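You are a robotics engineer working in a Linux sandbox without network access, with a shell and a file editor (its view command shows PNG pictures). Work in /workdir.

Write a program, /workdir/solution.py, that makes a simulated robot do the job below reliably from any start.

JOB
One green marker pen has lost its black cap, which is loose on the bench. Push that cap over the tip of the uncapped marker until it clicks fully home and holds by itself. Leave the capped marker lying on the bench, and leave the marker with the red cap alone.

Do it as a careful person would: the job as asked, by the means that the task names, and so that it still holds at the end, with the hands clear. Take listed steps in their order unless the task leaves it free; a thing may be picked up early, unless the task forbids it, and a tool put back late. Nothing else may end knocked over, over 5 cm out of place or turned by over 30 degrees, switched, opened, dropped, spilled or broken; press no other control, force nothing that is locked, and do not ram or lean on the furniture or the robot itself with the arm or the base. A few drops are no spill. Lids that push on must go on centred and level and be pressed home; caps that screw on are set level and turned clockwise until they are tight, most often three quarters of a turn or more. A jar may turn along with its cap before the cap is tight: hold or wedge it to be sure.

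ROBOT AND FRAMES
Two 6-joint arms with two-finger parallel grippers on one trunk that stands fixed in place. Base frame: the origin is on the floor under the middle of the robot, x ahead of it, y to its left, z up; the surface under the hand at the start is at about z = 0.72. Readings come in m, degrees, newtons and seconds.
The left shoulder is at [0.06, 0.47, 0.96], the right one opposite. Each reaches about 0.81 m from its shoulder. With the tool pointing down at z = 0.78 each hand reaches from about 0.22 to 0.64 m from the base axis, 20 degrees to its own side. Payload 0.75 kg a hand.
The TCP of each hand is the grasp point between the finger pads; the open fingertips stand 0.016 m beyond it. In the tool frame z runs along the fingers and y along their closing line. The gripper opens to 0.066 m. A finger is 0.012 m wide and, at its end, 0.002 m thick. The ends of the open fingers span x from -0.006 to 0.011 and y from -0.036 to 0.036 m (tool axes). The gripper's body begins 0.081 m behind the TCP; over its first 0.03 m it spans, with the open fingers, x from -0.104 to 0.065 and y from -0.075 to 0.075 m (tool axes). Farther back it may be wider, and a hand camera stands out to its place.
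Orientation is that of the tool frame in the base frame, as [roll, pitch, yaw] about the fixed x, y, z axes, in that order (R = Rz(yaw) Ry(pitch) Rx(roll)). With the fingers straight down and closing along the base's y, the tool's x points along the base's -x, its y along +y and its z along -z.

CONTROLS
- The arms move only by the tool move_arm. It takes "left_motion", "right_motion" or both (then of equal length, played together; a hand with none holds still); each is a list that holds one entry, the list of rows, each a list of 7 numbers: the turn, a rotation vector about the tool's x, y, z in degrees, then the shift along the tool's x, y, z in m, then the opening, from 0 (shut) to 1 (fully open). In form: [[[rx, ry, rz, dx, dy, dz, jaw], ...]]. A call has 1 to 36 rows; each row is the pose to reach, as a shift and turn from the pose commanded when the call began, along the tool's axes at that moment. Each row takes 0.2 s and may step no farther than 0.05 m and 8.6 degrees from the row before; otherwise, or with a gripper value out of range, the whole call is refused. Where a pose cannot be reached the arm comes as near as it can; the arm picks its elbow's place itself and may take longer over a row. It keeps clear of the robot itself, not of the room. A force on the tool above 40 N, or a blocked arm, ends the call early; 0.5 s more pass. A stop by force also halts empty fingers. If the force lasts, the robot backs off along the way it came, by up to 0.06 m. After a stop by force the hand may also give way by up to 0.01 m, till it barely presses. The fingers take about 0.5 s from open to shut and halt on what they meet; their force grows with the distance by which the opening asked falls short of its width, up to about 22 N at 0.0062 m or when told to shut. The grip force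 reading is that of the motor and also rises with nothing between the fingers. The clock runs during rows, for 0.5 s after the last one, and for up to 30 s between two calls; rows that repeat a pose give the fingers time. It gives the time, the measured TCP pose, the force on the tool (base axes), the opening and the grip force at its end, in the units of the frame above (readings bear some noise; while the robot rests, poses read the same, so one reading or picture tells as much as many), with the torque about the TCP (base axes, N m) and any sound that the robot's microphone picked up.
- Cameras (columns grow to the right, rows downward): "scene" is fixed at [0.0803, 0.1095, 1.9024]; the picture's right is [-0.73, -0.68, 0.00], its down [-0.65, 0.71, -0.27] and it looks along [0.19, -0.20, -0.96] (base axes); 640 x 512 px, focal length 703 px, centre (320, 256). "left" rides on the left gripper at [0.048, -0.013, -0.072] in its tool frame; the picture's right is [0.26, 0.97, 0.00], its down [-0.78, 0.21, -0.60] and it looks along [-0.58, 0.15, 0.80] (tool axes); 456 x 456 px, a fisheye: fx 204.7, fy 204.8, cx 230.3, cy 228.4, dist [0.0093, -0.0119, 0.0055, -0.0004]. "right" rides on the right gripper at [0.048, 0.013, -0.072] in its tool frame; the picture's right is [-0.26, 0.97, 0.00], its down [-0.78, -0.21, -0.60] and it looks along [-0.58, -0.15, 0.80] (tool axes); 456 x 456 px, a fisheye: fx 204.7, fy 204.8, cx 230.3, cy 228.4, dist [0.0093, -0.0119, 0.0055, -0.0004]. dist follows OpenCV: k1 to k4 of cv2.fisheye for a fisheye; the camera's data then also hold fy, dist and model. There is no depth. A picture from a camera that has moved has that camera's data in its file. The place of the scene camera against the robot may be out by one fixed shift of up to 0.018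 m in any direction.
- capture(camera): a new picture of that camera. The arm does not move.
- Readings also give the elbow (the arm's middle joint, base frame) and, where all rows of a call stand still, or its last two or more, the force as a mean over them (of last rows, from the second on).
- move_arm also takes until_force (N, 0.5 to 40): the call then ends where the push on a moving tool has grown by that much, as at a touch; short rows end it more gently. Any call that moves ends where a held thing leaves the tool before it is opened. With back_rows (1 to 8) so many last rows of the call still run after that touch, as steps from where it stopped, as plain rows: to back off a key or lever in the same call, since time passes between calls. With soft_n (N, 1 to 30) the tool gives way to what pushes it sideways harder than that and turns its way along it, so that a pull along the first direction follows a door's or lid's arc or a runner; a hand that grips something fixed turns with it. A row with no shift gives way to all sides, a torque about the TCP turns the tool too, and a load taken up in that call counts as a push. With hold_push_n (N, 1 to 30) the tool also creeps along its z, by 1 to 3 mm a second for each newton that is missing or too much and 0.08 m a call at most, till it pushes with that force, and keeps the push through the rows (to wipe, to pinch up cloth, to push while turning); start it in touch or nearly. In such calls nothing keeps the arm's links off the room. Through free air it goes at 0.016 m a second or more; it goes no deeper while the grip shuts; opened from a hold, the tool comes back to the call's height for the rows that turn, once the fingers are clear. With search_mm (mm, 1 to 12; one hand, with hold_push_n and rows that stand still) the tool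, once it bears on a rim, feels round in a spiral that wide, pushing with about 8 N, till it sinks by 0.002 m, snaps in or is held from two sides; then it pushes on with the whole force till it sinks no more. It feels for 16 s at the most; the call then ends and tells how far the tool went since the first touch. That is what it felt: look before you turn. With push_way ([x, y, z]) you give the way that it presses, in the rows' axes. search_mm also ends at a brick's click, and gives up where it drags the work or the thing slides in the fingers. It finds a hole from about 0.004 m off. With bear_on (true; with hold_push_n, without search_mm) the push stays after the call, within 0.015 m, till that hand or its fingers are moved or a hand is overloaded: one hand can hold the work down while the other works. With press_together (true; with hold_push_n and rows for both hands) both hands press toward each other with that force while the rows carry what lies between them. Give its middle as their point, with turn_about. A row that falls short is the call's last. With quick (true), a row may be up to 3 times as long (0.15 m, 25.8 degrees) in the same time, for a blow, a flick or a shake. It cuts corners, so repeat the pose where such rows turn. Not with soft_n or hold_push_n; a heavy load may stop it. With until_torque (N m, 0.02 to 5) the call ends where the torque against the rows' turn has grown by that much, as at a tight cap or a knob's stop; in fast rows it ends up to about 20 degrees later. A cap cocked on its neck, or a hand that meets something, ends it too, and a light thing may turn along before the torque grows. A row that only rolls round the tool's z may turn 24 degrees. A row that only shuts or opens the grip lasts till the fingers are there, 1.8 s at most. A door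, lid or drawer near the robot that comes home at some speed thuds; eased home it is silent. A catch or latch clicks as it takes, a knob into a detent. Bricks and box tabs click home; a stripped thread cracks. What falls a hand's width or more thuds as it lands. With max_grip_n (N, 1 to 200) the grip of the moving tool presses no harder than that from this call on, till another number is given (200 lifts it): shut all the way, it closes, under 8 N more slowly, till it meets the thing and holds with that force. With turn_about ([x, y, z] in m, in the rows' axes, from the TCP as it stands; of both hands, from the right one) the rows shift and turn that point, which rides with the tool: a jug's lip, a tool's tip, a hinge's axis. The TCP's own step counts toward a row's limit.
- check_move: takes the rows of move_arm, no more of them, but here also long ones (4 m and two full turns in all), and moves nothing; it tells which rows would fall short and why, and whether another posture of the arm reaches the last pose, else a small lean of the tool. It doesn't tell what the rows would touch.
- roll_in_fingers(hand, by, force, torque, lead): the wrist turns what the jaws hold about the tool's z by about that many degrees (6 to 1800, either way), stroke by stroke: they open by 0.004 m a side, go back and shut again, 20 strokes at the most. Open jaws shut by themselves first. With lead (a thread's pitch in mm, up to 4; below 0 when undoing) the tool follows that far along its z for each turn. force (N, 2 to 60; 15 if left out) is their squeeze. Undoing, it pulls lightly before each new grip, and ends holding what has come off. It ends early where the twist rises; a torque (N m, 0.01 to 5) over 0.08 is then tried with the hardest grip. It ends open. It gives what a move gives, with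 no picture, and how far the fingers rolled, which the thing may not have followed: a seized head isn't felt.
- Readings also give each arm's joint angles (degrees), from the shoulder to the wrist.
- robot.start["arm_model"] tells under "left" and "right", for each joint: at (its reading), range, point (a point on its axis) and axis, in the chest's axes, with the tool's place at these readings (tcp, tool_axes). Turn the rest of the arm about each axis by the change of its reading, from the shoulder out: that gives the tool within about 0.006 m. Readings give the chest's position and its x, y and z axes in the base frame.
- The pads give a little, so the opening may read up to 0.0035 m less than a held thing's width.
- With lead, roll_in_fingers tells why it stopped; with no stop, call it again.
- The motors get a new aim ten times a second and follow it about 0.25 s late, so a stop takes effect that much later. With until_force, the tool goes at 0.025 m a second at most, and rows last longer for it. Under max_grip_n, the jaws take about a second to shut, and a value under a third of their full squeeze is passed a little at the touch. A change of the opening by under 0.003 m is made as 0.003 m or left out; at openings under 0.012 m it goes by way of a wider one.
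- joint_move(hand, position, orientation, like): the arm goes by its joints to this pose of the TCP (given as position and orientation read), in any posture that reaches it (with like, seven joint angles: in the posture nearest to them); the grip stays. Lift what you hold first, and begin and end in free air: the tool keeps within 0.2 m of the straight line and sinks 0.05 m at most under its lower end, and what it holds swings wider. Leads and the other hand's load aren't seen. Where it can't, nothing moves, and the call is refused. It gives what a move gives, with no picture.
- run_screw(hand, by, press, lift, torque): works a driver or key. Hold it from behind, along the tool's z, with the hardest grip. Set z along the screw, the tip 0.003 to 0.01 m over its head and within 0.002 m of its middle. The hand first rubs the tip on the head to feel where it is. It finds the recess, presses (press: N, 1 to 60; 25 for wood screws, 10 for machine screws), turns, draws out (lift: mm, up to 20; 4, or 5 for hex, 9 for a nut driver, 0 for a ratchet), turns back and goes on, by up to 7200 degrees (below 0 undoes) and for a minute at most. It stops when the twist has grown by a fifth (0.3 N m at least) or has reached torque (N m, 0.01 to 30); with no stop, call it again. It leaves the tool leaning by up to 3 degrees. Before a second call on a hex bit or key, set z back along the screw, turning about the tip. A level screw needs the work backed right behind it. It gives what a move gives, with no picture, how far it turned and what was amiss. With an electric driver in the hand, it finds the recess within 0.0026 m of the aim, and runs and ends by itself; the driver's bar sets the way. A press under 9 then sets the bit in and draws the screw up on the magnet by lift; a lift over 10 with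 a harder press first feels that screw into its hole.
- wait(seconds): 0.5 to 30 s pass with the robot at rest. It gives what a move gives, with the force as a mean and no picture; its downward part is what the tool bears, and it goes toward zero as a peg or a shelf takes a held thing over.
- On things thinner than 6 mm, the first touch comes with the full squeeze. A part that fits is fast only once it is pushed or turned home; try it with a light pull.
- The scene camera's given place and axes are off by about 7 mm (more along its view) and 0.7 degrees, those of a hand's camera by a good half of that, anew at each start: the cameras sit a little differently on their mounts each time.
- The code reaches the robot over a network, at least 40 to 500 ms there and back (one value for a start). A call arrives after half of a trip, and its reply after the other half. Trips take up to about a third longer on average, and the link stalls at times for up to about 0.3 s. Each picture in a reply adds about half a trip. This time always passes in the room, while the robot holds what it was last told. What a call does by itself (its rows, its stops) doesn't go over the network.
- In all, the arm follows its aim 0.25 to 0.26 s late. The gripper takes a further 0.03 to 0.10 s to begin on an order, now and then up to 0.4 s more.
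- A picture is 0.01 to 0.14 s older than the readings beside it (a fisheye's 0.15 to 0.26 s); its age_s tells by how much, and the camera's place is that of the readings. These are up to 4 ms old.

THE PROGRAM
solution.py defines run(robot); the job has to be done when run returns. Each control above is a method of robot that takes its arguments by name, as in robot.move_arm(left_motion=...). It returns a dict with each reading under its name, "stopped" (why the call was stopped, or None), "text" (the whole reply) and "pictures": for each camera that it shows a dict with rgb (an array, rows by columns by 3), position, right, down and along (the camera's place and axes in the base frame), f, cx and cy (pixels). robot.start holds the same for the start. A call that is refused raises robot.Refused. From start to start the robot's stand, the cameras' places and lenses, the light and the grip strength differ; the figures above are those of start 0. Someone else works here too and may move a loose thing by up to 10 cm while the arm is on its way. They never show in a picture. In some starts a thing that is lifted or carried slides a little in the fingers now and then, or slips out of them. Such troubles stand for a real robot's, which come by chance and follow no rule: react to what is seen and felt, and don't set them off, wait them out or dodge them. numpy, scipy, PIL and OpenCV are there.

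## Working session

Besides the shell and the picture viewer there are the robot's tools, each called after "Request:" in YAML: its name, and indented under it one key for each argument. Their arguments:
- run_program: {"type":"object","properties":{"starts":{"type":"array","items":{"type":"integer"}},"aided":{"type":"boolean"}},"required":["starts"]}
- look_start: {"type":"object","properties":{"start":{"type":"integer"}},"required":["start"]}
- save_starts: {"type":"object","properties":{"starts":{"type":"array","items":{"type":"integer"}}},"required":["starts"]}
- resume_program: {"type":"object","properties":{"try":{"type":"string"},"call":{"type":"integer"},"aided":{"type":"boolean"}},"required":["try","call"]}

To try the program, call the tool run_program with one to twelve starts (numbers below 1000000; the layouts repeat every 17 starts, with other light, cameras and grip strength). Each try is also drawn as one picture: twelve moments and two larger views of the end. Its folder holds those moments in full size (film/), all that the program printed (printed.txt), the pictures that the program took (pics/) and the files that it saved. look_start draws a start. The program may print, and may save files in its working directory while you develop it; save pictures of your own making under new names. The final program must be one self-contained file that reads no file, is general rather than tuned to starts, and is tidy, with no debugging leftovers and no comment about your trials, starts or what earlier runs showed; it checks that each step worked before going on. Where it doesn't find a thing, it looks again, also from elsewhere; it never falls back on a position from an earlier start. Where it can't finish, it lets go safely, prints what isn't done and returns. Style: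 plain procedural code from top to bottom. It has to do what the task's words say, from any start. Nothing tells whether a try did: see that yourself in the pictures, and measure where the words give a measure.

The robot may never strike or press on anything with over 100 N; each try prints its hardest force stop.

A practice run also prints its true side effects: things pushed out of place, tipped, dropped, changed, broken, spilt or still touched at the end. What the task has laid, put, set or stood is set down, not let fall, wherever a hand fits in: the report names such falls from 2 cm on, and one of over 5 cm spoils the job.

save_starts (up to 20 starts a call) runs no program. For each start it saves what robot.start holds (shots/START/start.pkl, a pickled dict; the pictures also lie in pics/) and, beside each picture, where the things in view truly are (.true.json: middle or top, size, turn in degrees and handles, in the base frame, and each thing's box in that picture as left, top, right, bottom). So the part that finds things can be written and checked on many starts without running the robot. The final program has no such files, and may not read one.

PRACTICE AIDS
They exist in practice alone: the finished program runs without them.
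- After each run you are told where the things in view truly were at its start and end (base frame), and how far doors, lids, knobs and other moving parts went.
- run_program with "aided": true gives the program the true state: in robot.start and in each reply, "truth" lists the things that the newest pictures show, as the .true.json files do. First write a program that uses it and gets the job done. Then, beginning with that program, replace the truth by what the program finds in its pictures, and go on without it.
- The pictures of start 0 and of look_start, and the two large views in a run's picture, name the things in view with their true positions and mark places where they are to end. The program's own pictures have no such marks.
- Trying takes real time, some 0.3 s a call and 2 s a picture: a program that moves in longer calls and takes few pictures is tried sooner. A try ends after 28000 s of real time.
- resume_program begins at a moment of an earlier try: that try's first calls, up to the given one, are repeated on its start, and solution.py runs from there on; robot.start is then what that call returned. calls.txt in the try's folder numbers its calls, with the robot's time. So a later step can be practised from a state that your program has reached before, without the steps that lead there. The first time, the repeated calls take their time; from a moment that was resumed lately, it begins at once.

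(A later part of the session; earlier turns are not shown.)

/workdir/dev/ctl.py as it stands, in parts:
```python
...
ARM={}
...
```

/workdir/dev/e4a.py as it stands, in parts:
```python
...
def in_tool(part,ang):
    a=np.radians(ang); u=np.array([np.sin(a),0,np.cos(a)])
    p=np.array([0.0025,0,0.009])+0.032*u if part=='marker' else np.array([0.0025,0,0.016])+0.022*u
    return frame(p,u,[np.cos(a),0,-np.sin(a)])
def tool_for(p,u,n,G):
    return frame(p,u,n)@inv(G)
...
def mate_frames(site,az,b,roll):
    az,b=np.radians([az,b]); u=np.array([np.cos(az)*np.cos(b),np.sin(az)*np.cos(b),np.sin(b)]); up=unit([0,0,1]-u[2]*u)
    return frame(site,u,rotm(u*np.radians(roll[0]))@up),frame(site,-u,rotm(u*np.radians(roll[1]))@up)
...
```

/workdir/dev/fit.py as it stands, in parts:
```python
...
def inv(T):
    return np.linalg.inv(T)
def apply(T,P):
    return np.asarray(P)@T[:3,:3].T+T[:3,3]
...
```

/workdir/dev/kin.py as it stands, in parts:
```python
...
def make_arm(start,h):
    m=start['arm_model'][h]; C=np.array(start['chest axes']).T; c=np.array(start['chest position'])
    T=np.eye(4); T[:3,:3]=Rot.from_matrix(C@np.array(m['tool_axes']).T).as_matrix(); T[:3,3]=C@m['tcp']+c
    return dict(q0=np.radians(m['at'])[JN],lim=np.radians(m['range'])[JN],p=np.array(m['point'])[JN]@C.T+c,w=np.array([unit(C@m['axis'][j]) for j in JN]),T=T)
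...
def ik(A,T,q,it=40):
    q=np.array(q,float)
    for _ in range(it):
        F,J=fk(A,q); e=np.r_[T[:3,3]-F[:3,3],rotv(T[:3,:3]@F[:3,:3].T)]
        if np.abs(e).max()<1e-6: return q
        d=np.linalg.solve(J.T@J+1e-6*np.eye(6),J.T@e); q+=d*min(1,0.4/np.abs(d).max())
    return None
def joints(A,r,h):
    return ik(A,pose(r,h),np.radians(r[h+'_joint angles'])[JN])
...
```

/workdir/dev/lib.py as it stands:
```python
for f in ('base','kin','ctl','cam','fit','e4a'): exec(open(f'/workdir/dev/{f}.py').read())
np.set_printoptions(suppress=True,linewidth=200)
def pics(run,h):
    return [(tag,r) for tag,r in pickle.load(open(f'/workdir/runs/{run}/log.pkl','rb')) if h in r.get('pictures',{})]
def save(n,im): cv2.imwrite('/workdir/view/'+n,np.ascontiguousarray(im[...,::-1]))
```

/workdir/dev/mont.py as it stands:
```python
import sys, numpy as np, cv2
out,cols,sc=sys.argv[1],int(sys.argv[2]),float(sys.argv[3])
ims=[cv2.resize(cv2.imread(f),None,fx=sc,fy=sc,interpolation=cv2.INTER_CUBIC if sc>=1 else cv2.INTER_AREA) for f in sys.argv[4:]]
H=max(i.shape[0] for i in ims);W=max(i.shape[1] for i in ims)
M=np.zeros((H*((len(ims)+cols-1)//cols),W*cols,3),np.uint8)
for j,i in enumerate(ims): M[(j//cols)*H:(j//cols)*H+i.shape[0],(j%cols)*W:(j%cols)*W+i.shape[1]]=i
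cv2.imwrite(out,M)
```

Request:
resume_program:
  try: "006_start1"
  call: 58

```text
start 1: the program ran to its end; ended at 108 s after 21 calls; force stops 0; side effects: marker/cap tipped; marker was pushed out of place; marker is still touched; marker/cap is still touched; picture: runs/012_start1/film.png
truly, at the start (base frame, m): black-ink marker pen middle [0.359, 0.161, 0.73], turned -53.0 degrees; marker cap middle [0.35, -0.08, 0.744], turned -90.0 degrees; rubber stamp middle [0.515, 0.1, 0.759], turned -82.0 degrees; contents card middle [0.505, 0.23, 0.72], turned -86.0 degrees; ink pad middle [0.525, -0.01, 0.726], turned -90.0 degrees; contents card middle [0.56, -0.15, 0.72], turned -104.0 degrees; red-ink marker pen middle [0.535, -0.252, 0.73], turned 168.0 degrees; ink pad lid middle [0.597, -0.01, 0.732], turned to 170.0 degrees (shut 0.0, open 175.0); marker cap middle [0.587, -0.263, 0.731], turned 168.0 degrees; label roll middle [0.63, 0.3, 0.771], turned -90.0 degrees; first bench drawer middle [0.416, 0.167, 0.589], slid to 0.0 (shut 0.0, open 0.32); print button middle [0.738, 0.175, 0.808], slid to -0.0 (shut 0.0, open 0.003); second bench drawer middle [0.416, -0.27, 0.589], slid to 0.0 (shut 0.0, open 0.32); printer switch middle [0.74, 0.268, 0.809], turned to -10.0 degrees (shut -10.0, open 10.0); polythene sleeve middle [0.56, -0.4, 0.72], its own corners [[0.461, -0.335, 0.72], [0.469, -0.475, 0.72], [0.658, -0.465, 0.72], [0.651, -0.325, 0.72]], 100% lying open
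truly, at the end (base frame, m): black-ink marker pen middle [0.321, 0.024, 0.778], turned 50.0 degrees; marker cap middle [0.359, -0.038, 0.797], turned -164.0 degrees; ink pad middle [0.525, -0.01, 0.726], turned -90.0 degrees; rubber stamp middle [0.515, 0.1, 0.759], turned -82.0 degrees; contents card middle [0.56, -0.15, 0.72], turned -104.0 degrees; ink pad lid middle [0.597, -0.01, 0.732], turned to 170.0 degrees (shut 0.0, open 175.0); first bench drawer middle [0.416, 0.167, 0.589], slid to 0.0 (shut 0.0, open 0.32); red-ink marker pen middle [0.535, -0.252, 0.73], turned 168.0 degrees; contents card middle [0.505, 0.23, 0.72], turned -86.0 degrees; second bench drawer middle [0.416, -0.27, 0.589], slid to 0.0 (shut 0.0, open 0.32); marker cap middle [0.587, -0.263, 0.731], turned 168.0 degrees; label roll middle [0.63, 0.3, 0.771], turned -90.0 degrees; polythene sleeve middle [0.56, -0.4, 0.72], its own corners [[0.461, -0.335, 0.72], [0.469, -0.475, 0.72], [0.658, -0.465, 0.72], [0.651, -0.325, 0.72]], 100% lying open; postal scale middle [0.78, -0.02, 0.729], turned -88.0 degrees; print button middle [0.738, 0.175, 0.808], slid to -0.0 (shut 0.0, open 0.003)
truly, parts that move: ink pad lid turns from 0 (shut) to 175 (open) degrees: 170 at the start, 170 to 170 on the way, 170 at the end; first bench drawer slides from 0 (shut) to 320 (open) mm: 0 at the start, 0 to 0 on the way, 0 at the end; print button slides from 0 (shut) to 3 (open) mm: -0 at the start, -0 to -0 on the way, -0 at the end; second bench drawer slides from 0 (shut) to 320 (open) mm: 0 at the start, 0 to 0 on the way, 0 at the end; printer switch turns from -10 (shut) to 10 (open) degrees: -10 at the start, -10 to -10 on the way, -10 at the end
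press 10 t 82.1 rel [-0.26 -0.58 -1.14] [-0.24 -0.6 ] L [ 1.3  3.2 -1.6] axF -6 18 |F| 9 24 ['heard: snap']
press 15 t 85.8 rel [-0.39 -0.74 -1.05] [-0.29 -1.59] L [ 2.5  6.9 -3.7] axF -10 23 |F| 13 29 []
press 20 t 89.5 rel [-0.27 -2.8  -1.3 ] [-0.52 -2.78] L [ 3.1 10.4 -6.1] axF -16 29 |F| 18 34 []
press 25 t 93.1 rel [-0.05 -5.31 -2.05] [-0.37 -4.23] L [ 3.8 14.2 -9. ] axF -21 35 |F| 23 40 []
press -2 t 95.5 rel [-0.41 -4.56 -2.2 ] [-1.11 -2.82] L [-0.6 10.8 -9.1] axF -17 9 |F| 18 11 []
press -4 t 97.9 rel [-0.28 -4.25 -2.11] [-1.18 -2.28] L [-3.8  6.2 -7.5] axF -16 1 |F| 16 11 []
press -6 t 100.3 rel [-0.74 -3.49 -1.97] [-0.82 -1.05] L [-4.7  1.2 -4.7] axF -8 -6 |F| 9 14 []
press -9 t 102.7 rel [-0.68 -2.84 -2.15] [-0.61  0.08] L [-4.9 -3.3 -2.1] axF -2 -11 |F| 8 18 []
press -12 t 105.1 rel [-1.19 -1.85 -2.26] [-0.24  0.94] L [-4.9 -6.2  0.3] axF 4 -17 |F| 12 23 []
press -15 t 107.5 rel [-2.52 -2.25 13.07] [-0.6   1.15] L [-4.  -5.2  0.4] axF 2 -8 |F| 9 14 ['heard: pop']
```

```bash
cd /workdir; cat > dev/t.py <<'E'
exec(open('dev/lib.py').read())
s=pickle.load(open('runs/005_start1/log.pkl','rb'))[0][1]
for h in H: ARM[h]=make_arm(s,h); ARM[h]['q']=joints(ARM[h],s,h)
def sols(h,T):
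    A=ARM[h]; out=[]
    for d6 in(0,2,-2):
        q=ik(A,T,A['q']+[0,0,0,0,0,d6])
        if q is not None:
            q=(q+np.pi)%(2*np.pi)-np.pi; m=np.degrees(np.minimum(q-A['lim'][:,0],A['lim'][:,1]-q).min()); out.append((m,q))
    return max(out,key=lambda x:x[0]) if out else (-99,np.zeros(6))
for h,pts in (('left',[(0.36,0.16),(0.26,0.16),(0.45,0.06),(0.33,0.0),(0.25,-0.05),(0.42,-0.06),(0.36,0.27)]),('right',[(0.35,-0.18),(0.26,-0.1),(0.45,-0.08),(0.35,0.0),(0.25,0.05),(0.42,0.06)])):
  for p in pts:
    row=[]
    for az in range(-180,180,20):
        u=[np.cos(np.radians(az)),np.sin(np.radians(az)),0]
        T=tool_for([*p,0.73],u,[0,0,1],in_tool('marker' if h=='left' else 'cap',70))
        m,q=sols(h,T); row.append('%3d/%4d'%(m,np.degrees(q[5])))
    print(h,p,' '.join(row))
print(list(range(-180,180,20)))
for p in [(0.35,-0.18),(0.25,-0.18),(0.45,-0.1),(0.35,0.02),(0.25,0.0),(0.35,-0.28),(0.42,0.05)]:
    print(p,[ '%d/%d'%(lambda m,q:(m,np.degrees(q[5])))(*sols('right',tool_for([*p,0.72],[0,0,-1],[np.cos(np.radians(a)),np.sin(np.radians(a)),0],in_tool('cap',25)))) for a in range(-180,180,45)])
E
python dev/t.py
```

```text
left (0.36, 0.16)  19/  31  23/  43  27/  55  32/  67  36/  79  39/  94  41/ 121  26/-148  40/-102  37/ -85  34/ -72  29/ -60  25/ -48  20/ -36  17/ -23  15/  -9  14/   4  16/  17
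left (0.26, 0.16)  30/  33  33/  44  37/  54  40/  62  43/  68  41/  68  17/-157  40/ -65  44/ -69  41/ -65  38/ -57  34/ -47  30/ -37  27/ -25  25/ -14  24/  -1  25/  10  27/  22
left (0.45, 0.06) -99/   0 -99/   0   3/  70  12/  84  19/ 100  23/ 122  22/ 152   8/-166  25/-131  21/-107  15/ -89   7/ -75  -9/ -63 -99/   0 -99/   0 -99/   0 -99/   0 -99/   0
left (0.33, 0.0)  -6/  50   7/  63  15/  76  21/  92  26/ 111  28/ 138  -4/-179  28/-138  26/-111  21/ -92  15/ -76   7/ -62  -6/ -50 -99/   0 -99/   0 -99/   0 -99/   0 -99/   0
left (0.25, -0.05)  -3/  58   8/  70  16/  85  22/ 102  26/ 124  16/ 158  15/-159  26/-125  22/-102  16/ -85   8/ -71  -3/ -58 -99/   0 -99/   0 -99/   0 -99/   0 -99/   0 -99/   0
left (0.42, -0.06) -99/   0 -99/   0 -99/   0  -6/ 102   7/ 118  12/ 142   1/ 173  14/-154  10/-128   1/-108 -99/   0 -99/   0 -99/   0 -99/   0 -99/   0 -99/   0 -99/   0 -99/   0
left (0.36, 0.27)  27/  20  30/  31  33/  42  37/  51  40/  59  43/  65  40/  64  35/  31  37/ -52  41/ -66  42/ -64  39/ -57  36/ -48  32/ -38  29/ -27  27/ -15  26/  -3  26/   8
right (0.35, -0.18)  24/  29  21/  16  20/   3  20/ -10  22/ -23  25/ -36  29/ -48  33/ -60  37/ -71  40/ -84  42/-101  24/-150  43/ 116  41/  91  39/  77  35/  65  31/  54  27/  42
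right (0.26, -0.1)  25/  40  22/  28  19/  14  18/   1  19/ -12  21/ -26  24/ -38  28/ -51  33/ -63  36/ -75  40/ -89  42/-110   3/-171  42/ 115  40/  92  37/  77  33/  65  29/  53
right (0.45, -0.08) -99/   0 -99/   0 -99/   0 -99/   0 -99/   0 -99/   0   3/ -61  12/ -75  18/ -90  23/-108  27/-134   5/-169  24/ 150  25/ 120  21/  99  15/  82   8/  68  -3/  55
right (0.35, 0.0) -99/   0 -99/   0 -99/   0 -99/   0 -99/   0 -99/   0 -99/   0   6/ -66  14/ -80  20/ -96  25/-116  27/-144  -1/ 176  27/ 139  24/ 112  19/  93  13/  77   4/  63
right (0.25, 0.05)   0/  58 -99/   0 -99/   0 -99/   0 -99/   0 -99/   0 -99/   0   0/ -58   9/ -71  17/ -86  22/-104  26/-127  14/-160  15/ 159  26/ 126  22/ 104  16/  86   9/  71
right (0.42, 0.06) -99/   0 -99/   0 -99/   0 -99/   0 -99/   0 -99/   0 -99/   0 -99/   0 -99/   0   0/-109   9/-129  13/-155   1/ 173  12/ 143   6/ 120  -8/ 104 -99/   0 -99/   0
[-180, -160, -140, -120, -100, -80, -60, -40, -20, 0, 20, 40, 60, 80, 100, 120, 140, 160]
(0.35, -0.18) ['41/101', '44/0', '41/-101', '33/-125', '24/-150', '-4/179', '24/150', '33/125']
(0.25, -0.18) ['45/121', '37/-41', '41/-120', '42/-128', '26/-148', '1/-173', '14/160', '37/137']
(0.45, -0.1) ['26/75', '30/-3', '25/-78', '13/-111', '-9/-140', '-99/0', '-5/139', '14/109']
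(0.35, 0.02) ['17/84', '25/29', '23/-55', '12/-97', '-99/0', '-99/0', '-99/0', '-1/115']
(0.25, 0.0) ['25/99', '32/54', '33/-53', '25/-99', '14/-128', '1/-160', '1/161', '13/129']
(0.35, -0.28) ['41/120', '37/41', '45/-121', '37/-137', '14/-160', '1/173', '26/148', '42/128']
(0.42, 0.05) ['3/71', '14/17', '10/-51', '-99/0', '-99/0', '-99/0', '-99/0', '-99/0']
```

```bash
cd /workdir; ls runs/012_start1/film runs/005_start1/film; python dev/mont.py view/m.png 2 1.3 runs/005_start1/pics/041_scene.png $(ls runs/005_start1/film/* | tail -3)
```

```text
runs/005_start1/film:
00_0s.png
01_6s.png
02_11s.png
03_17s.png
04_22s.png
05_27s.png
06_27s.png
07_34s.png
08_42s.png
09_48s.png
10_51s.png
11_51s.png

runs/012_start1/film:
00_74s.png
01_82s.png
02_82s.png
03_89s.png
04_89s.png
05_96s.png
06_96s.png
07_101s.png
08_101s.png
09_107s.png
10_107s.png
11_108s.png
```

View /workdir/view/m.png

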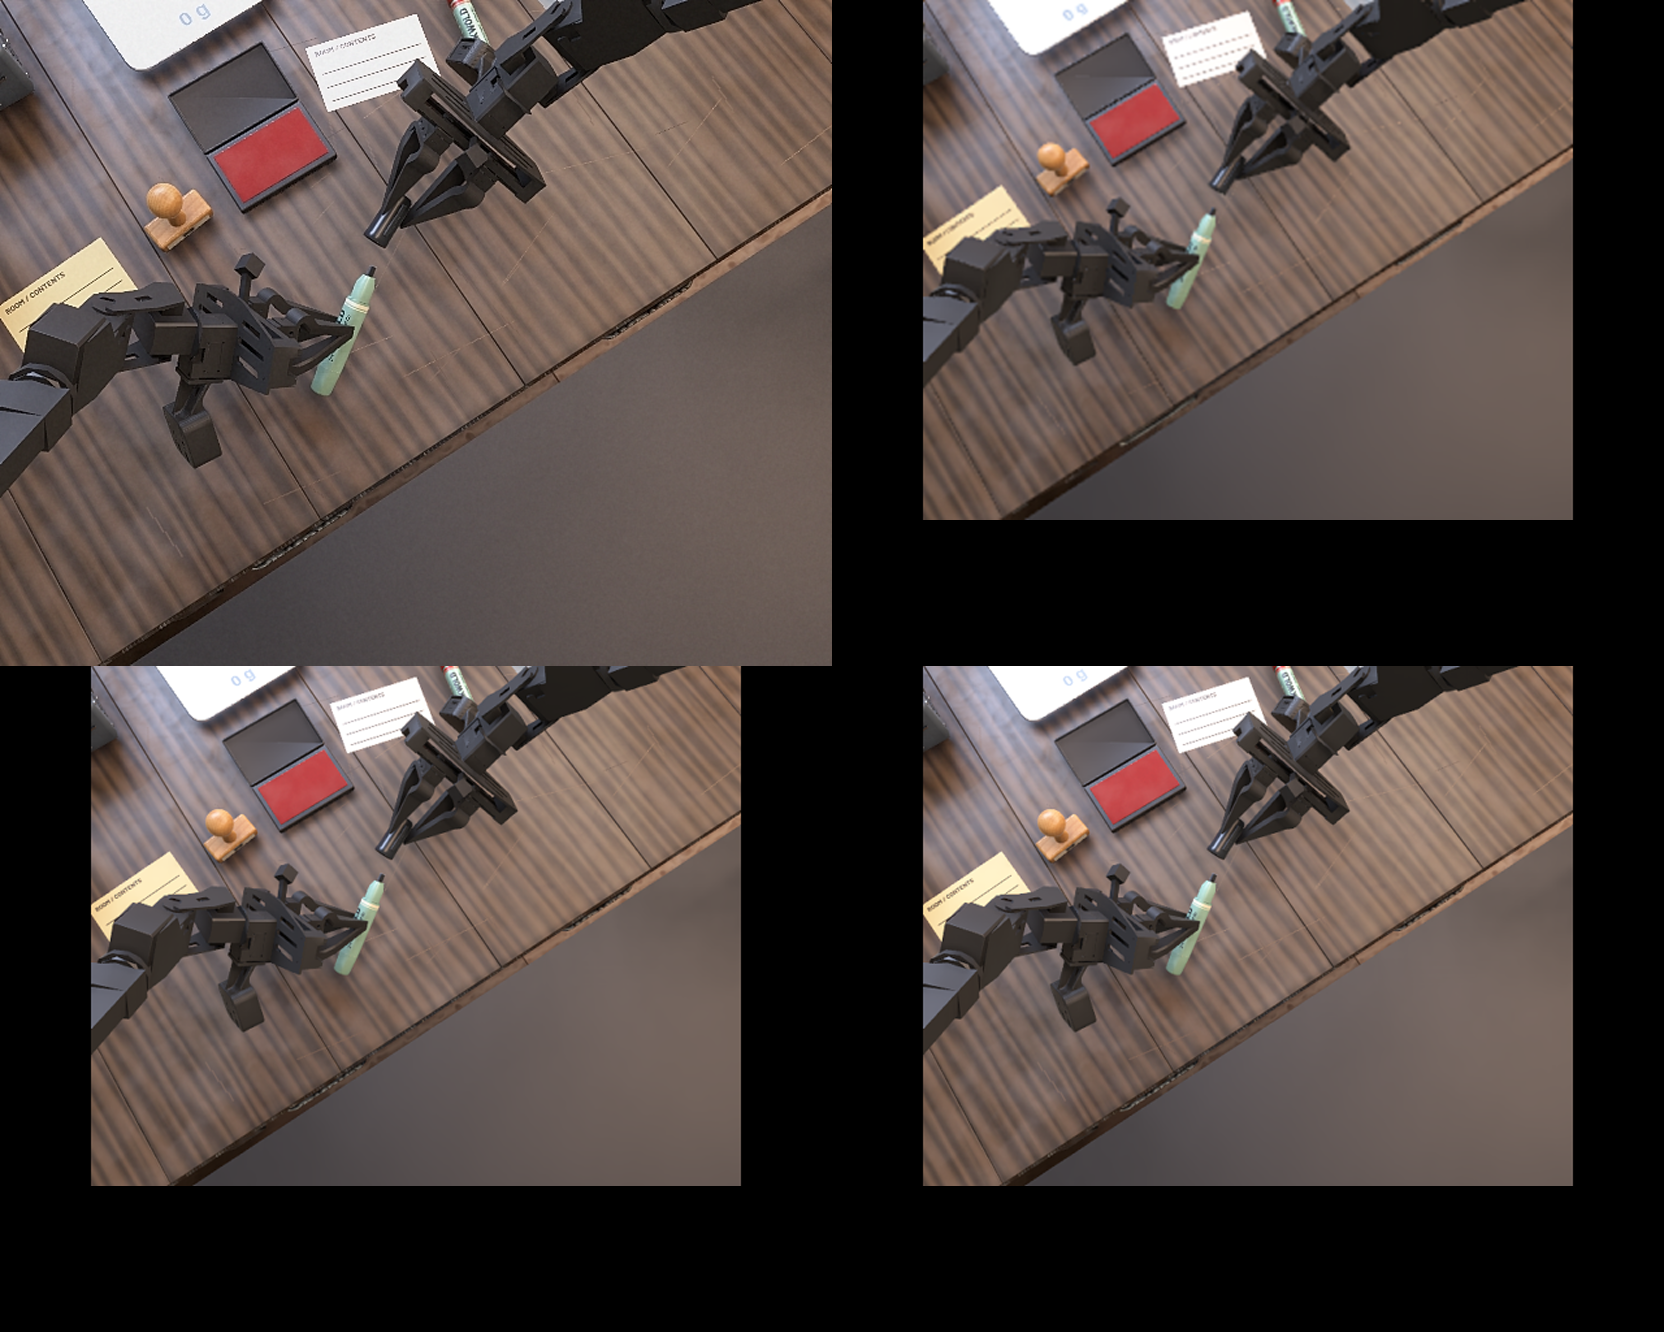

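```bash
cd /workdir; cat > dev/t.py <<'E'
exec(open('dev/lib.py').read())
s=pickle.load(open('runs/005_start1/log.pkl','rb'))[0][1]
for h in H: ARM[h]=make_arm(s,h); ARM[h]['q']=joints(ARM[h],s,h)
def sols(h,T):
    A=ARM[h]; out=[]
    for d6 in(0,2,-2):
        q=ik(A,T,A['q']+[0,0,0,0,0,d6],20)
        if q is not None:
            q=(q+np.pi)%(2*np.pi)-np.pi; m=np.degrees(min(np.minimum(q-A['lim'][:,0],A['lim'][:,1]-q).min(),abs(q[4]))); out.append((m,q))
            if m>0: break
    return max(out,key=lambda x:x[0]) if out else (-99,np.zeros(6))
BODY=np.array([(x,s*y,z) for x,y,z in[(-.104,.03,-.081),(-.104,.03,-.14),(.065,.02,-.07),(.035,.075,-.081),(-.035,.075,-.081),(-.035,.075,-.111),(.035,.075,-.111)] for s in(-1,1)])
for ac in(25,55,65):
  res=[]
  for az in(-115,-100,-90,-80,-65,-50):
    for b in(-10,0,10,15,25):
      L={};R={}
      for r in range(-75,76,15):
        M,C=mate_frames(np.array([0.335,0,0.785]),az,b,(r,r))
        T=M@inv(in_tool('marker',70)); m,q=sols('left',T); L[r]=(m,apply(T,BODY)[:,2].min()-0.72,q)
        T=C@inv(in_tool('cap',ac)); m,q=sols('right',T); R[r]=(m,apply(T,BODY)[:,2].min()-0.72,q)
      for r in L:
        for d in(-90,90):
          if r+d in R:
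            l,rr=L[r],R[r+d]; res.append((min(l[0],rr[0],l[1]*400,rr[1]*400),az,b,r,r+d,round(l[0]),round(rr[0]),round(l[1],3),round(rr[1],3),np.degrees(l[2]).round(),np.degrees(rr[2]).round()))
  res.sort(key=lambda x:-x[0]); print(ac)
  for x in res[:7]: print('  ',round(x[0],1),*x[1:])
E
python dev/t.py
```

```text
25
   15.3 -115 15 30 -60 20 31 0.049 0.038 [ 50.  35. 111. 119.  20.  -0.] [ 45.  39. 115. 122.  48.  93.]
   15.3 -90 15 30 -60 17 23 0.049 0.038 [ 61.  33. 116.  32. -17. 115.] [ 38.  47.  95.  83.  62. 111.]
   15.3 -80 15 -30 60 26 32 0.049 0.038 [ 42.  44.  91.  61.  54. 101.] [ 48.  38. 119. 143.  44. -53.]
   15.3 -80 15 30 -60 22 18 0.049 0.038 [ 66.  34. 114.  62. -22.  97.] [ 37.  52.  84.  73.  70. 116.]
   15.3 -65 15 -30 60 31 29 0.049 0.038 [ 44.  39. 102.  75.  41. 100.] [ 42.  41. 110. 114.  48. -39.]
   15.3 -50 15 -30 60 29 24 0.049 0.038 [ 49.  36. 110.  96.  29.  93.] [ 38.  46.  97.  90.  57. -27.]
   14.1 -100 15 45 -45 18 30 0.035 0.047 [  62.   37.  119. -157.   34.  -66.] [ 41.  40. 107.  96.  47.  93.]
55
   21.2 -100 0 45 -45 24 22 0.063 0.053 [  65.   34.  114. -120.   24. -109.] [ 39.  48.  86.  65.  64. 113.]
   21.2 -65 0 -45 45 24 27 0.063 0.053 [ 42.  46.  87.  59.  61. 128.] [ 52.  35. 117. 148.  29. -42.]
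   21.2 -50 0 -45 45 30 33 0.063 0.053 [ 44.  40.  99.  72.  47. 127.] [ 45.  37. 110. 113.  34. -23.]
   19.5 -115 15 30 -60 20 23 0.049 0.058 [ 50.  35. 111. 119.  20.  -0.] [ 39.  47.  89.  70.  63. 137.]
   19.5 -90 15 -30 60 21 34 0.049 0.058 [ 41.  49.  82.  53.  63. 101.] [  71.   36.  115. -120.   37. -116.]
   19.5 -80 15 -30 60 26 33 0.049 0.058 [ 42.  44.  91.  61.  54. 101.] [ 66.  34. 118.  38. -33.  75.]
   19.5 -50 15 -30 60 29 32 0.049 0.058 [ 49.  36. 110.  96.  29.  93.] [ 50.  35. 116. 143.  32. -65.]
65
   22.9 -50 0 -45 45 30 23 0.063 0.063 [ 44.  40.  99.  72.  47. 127.] [ 50.  34. 113. 129.  23. -34.]
   21.4 -115 -10 60 -30 34 32 0.053 0.059 [ 64.  36. 118.  32. -35.  74.] [ 45.  38. 102.  74.  40. 104.]
   21.4 -100 -10 60 -30 32 27 0.053 0.059 [  71.   38.  113. -116.   41. -120.] [ 42.  43.  90.  60.  53. 105.]
   21.4 -90 -10 60 -30 30 22 0.053 0.059 [  75.   40.  108.  -99.   46. -128.] [ 41.  48.  81.  53.  63. 105.]
   21.4 -50 -10 -60 30 24 31 0.053 0.059 [ 40.  46.  92.  73.  62. 137.] [ 46.  37. 104.  84.  31.  18.]
   21.3 -90 10 -30 60 22 31 0.063 0.053 [ 42.  48.  79.  48.  65. 109.] [  74.   39.  110. -106.   44. -122.]
   21.3 -80 10 -30 60 26 33 0.063 0.053 [ 43.  44.  88.  54.  55. 110.] [  70.   37.  115. -125.   39. -113.]
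```

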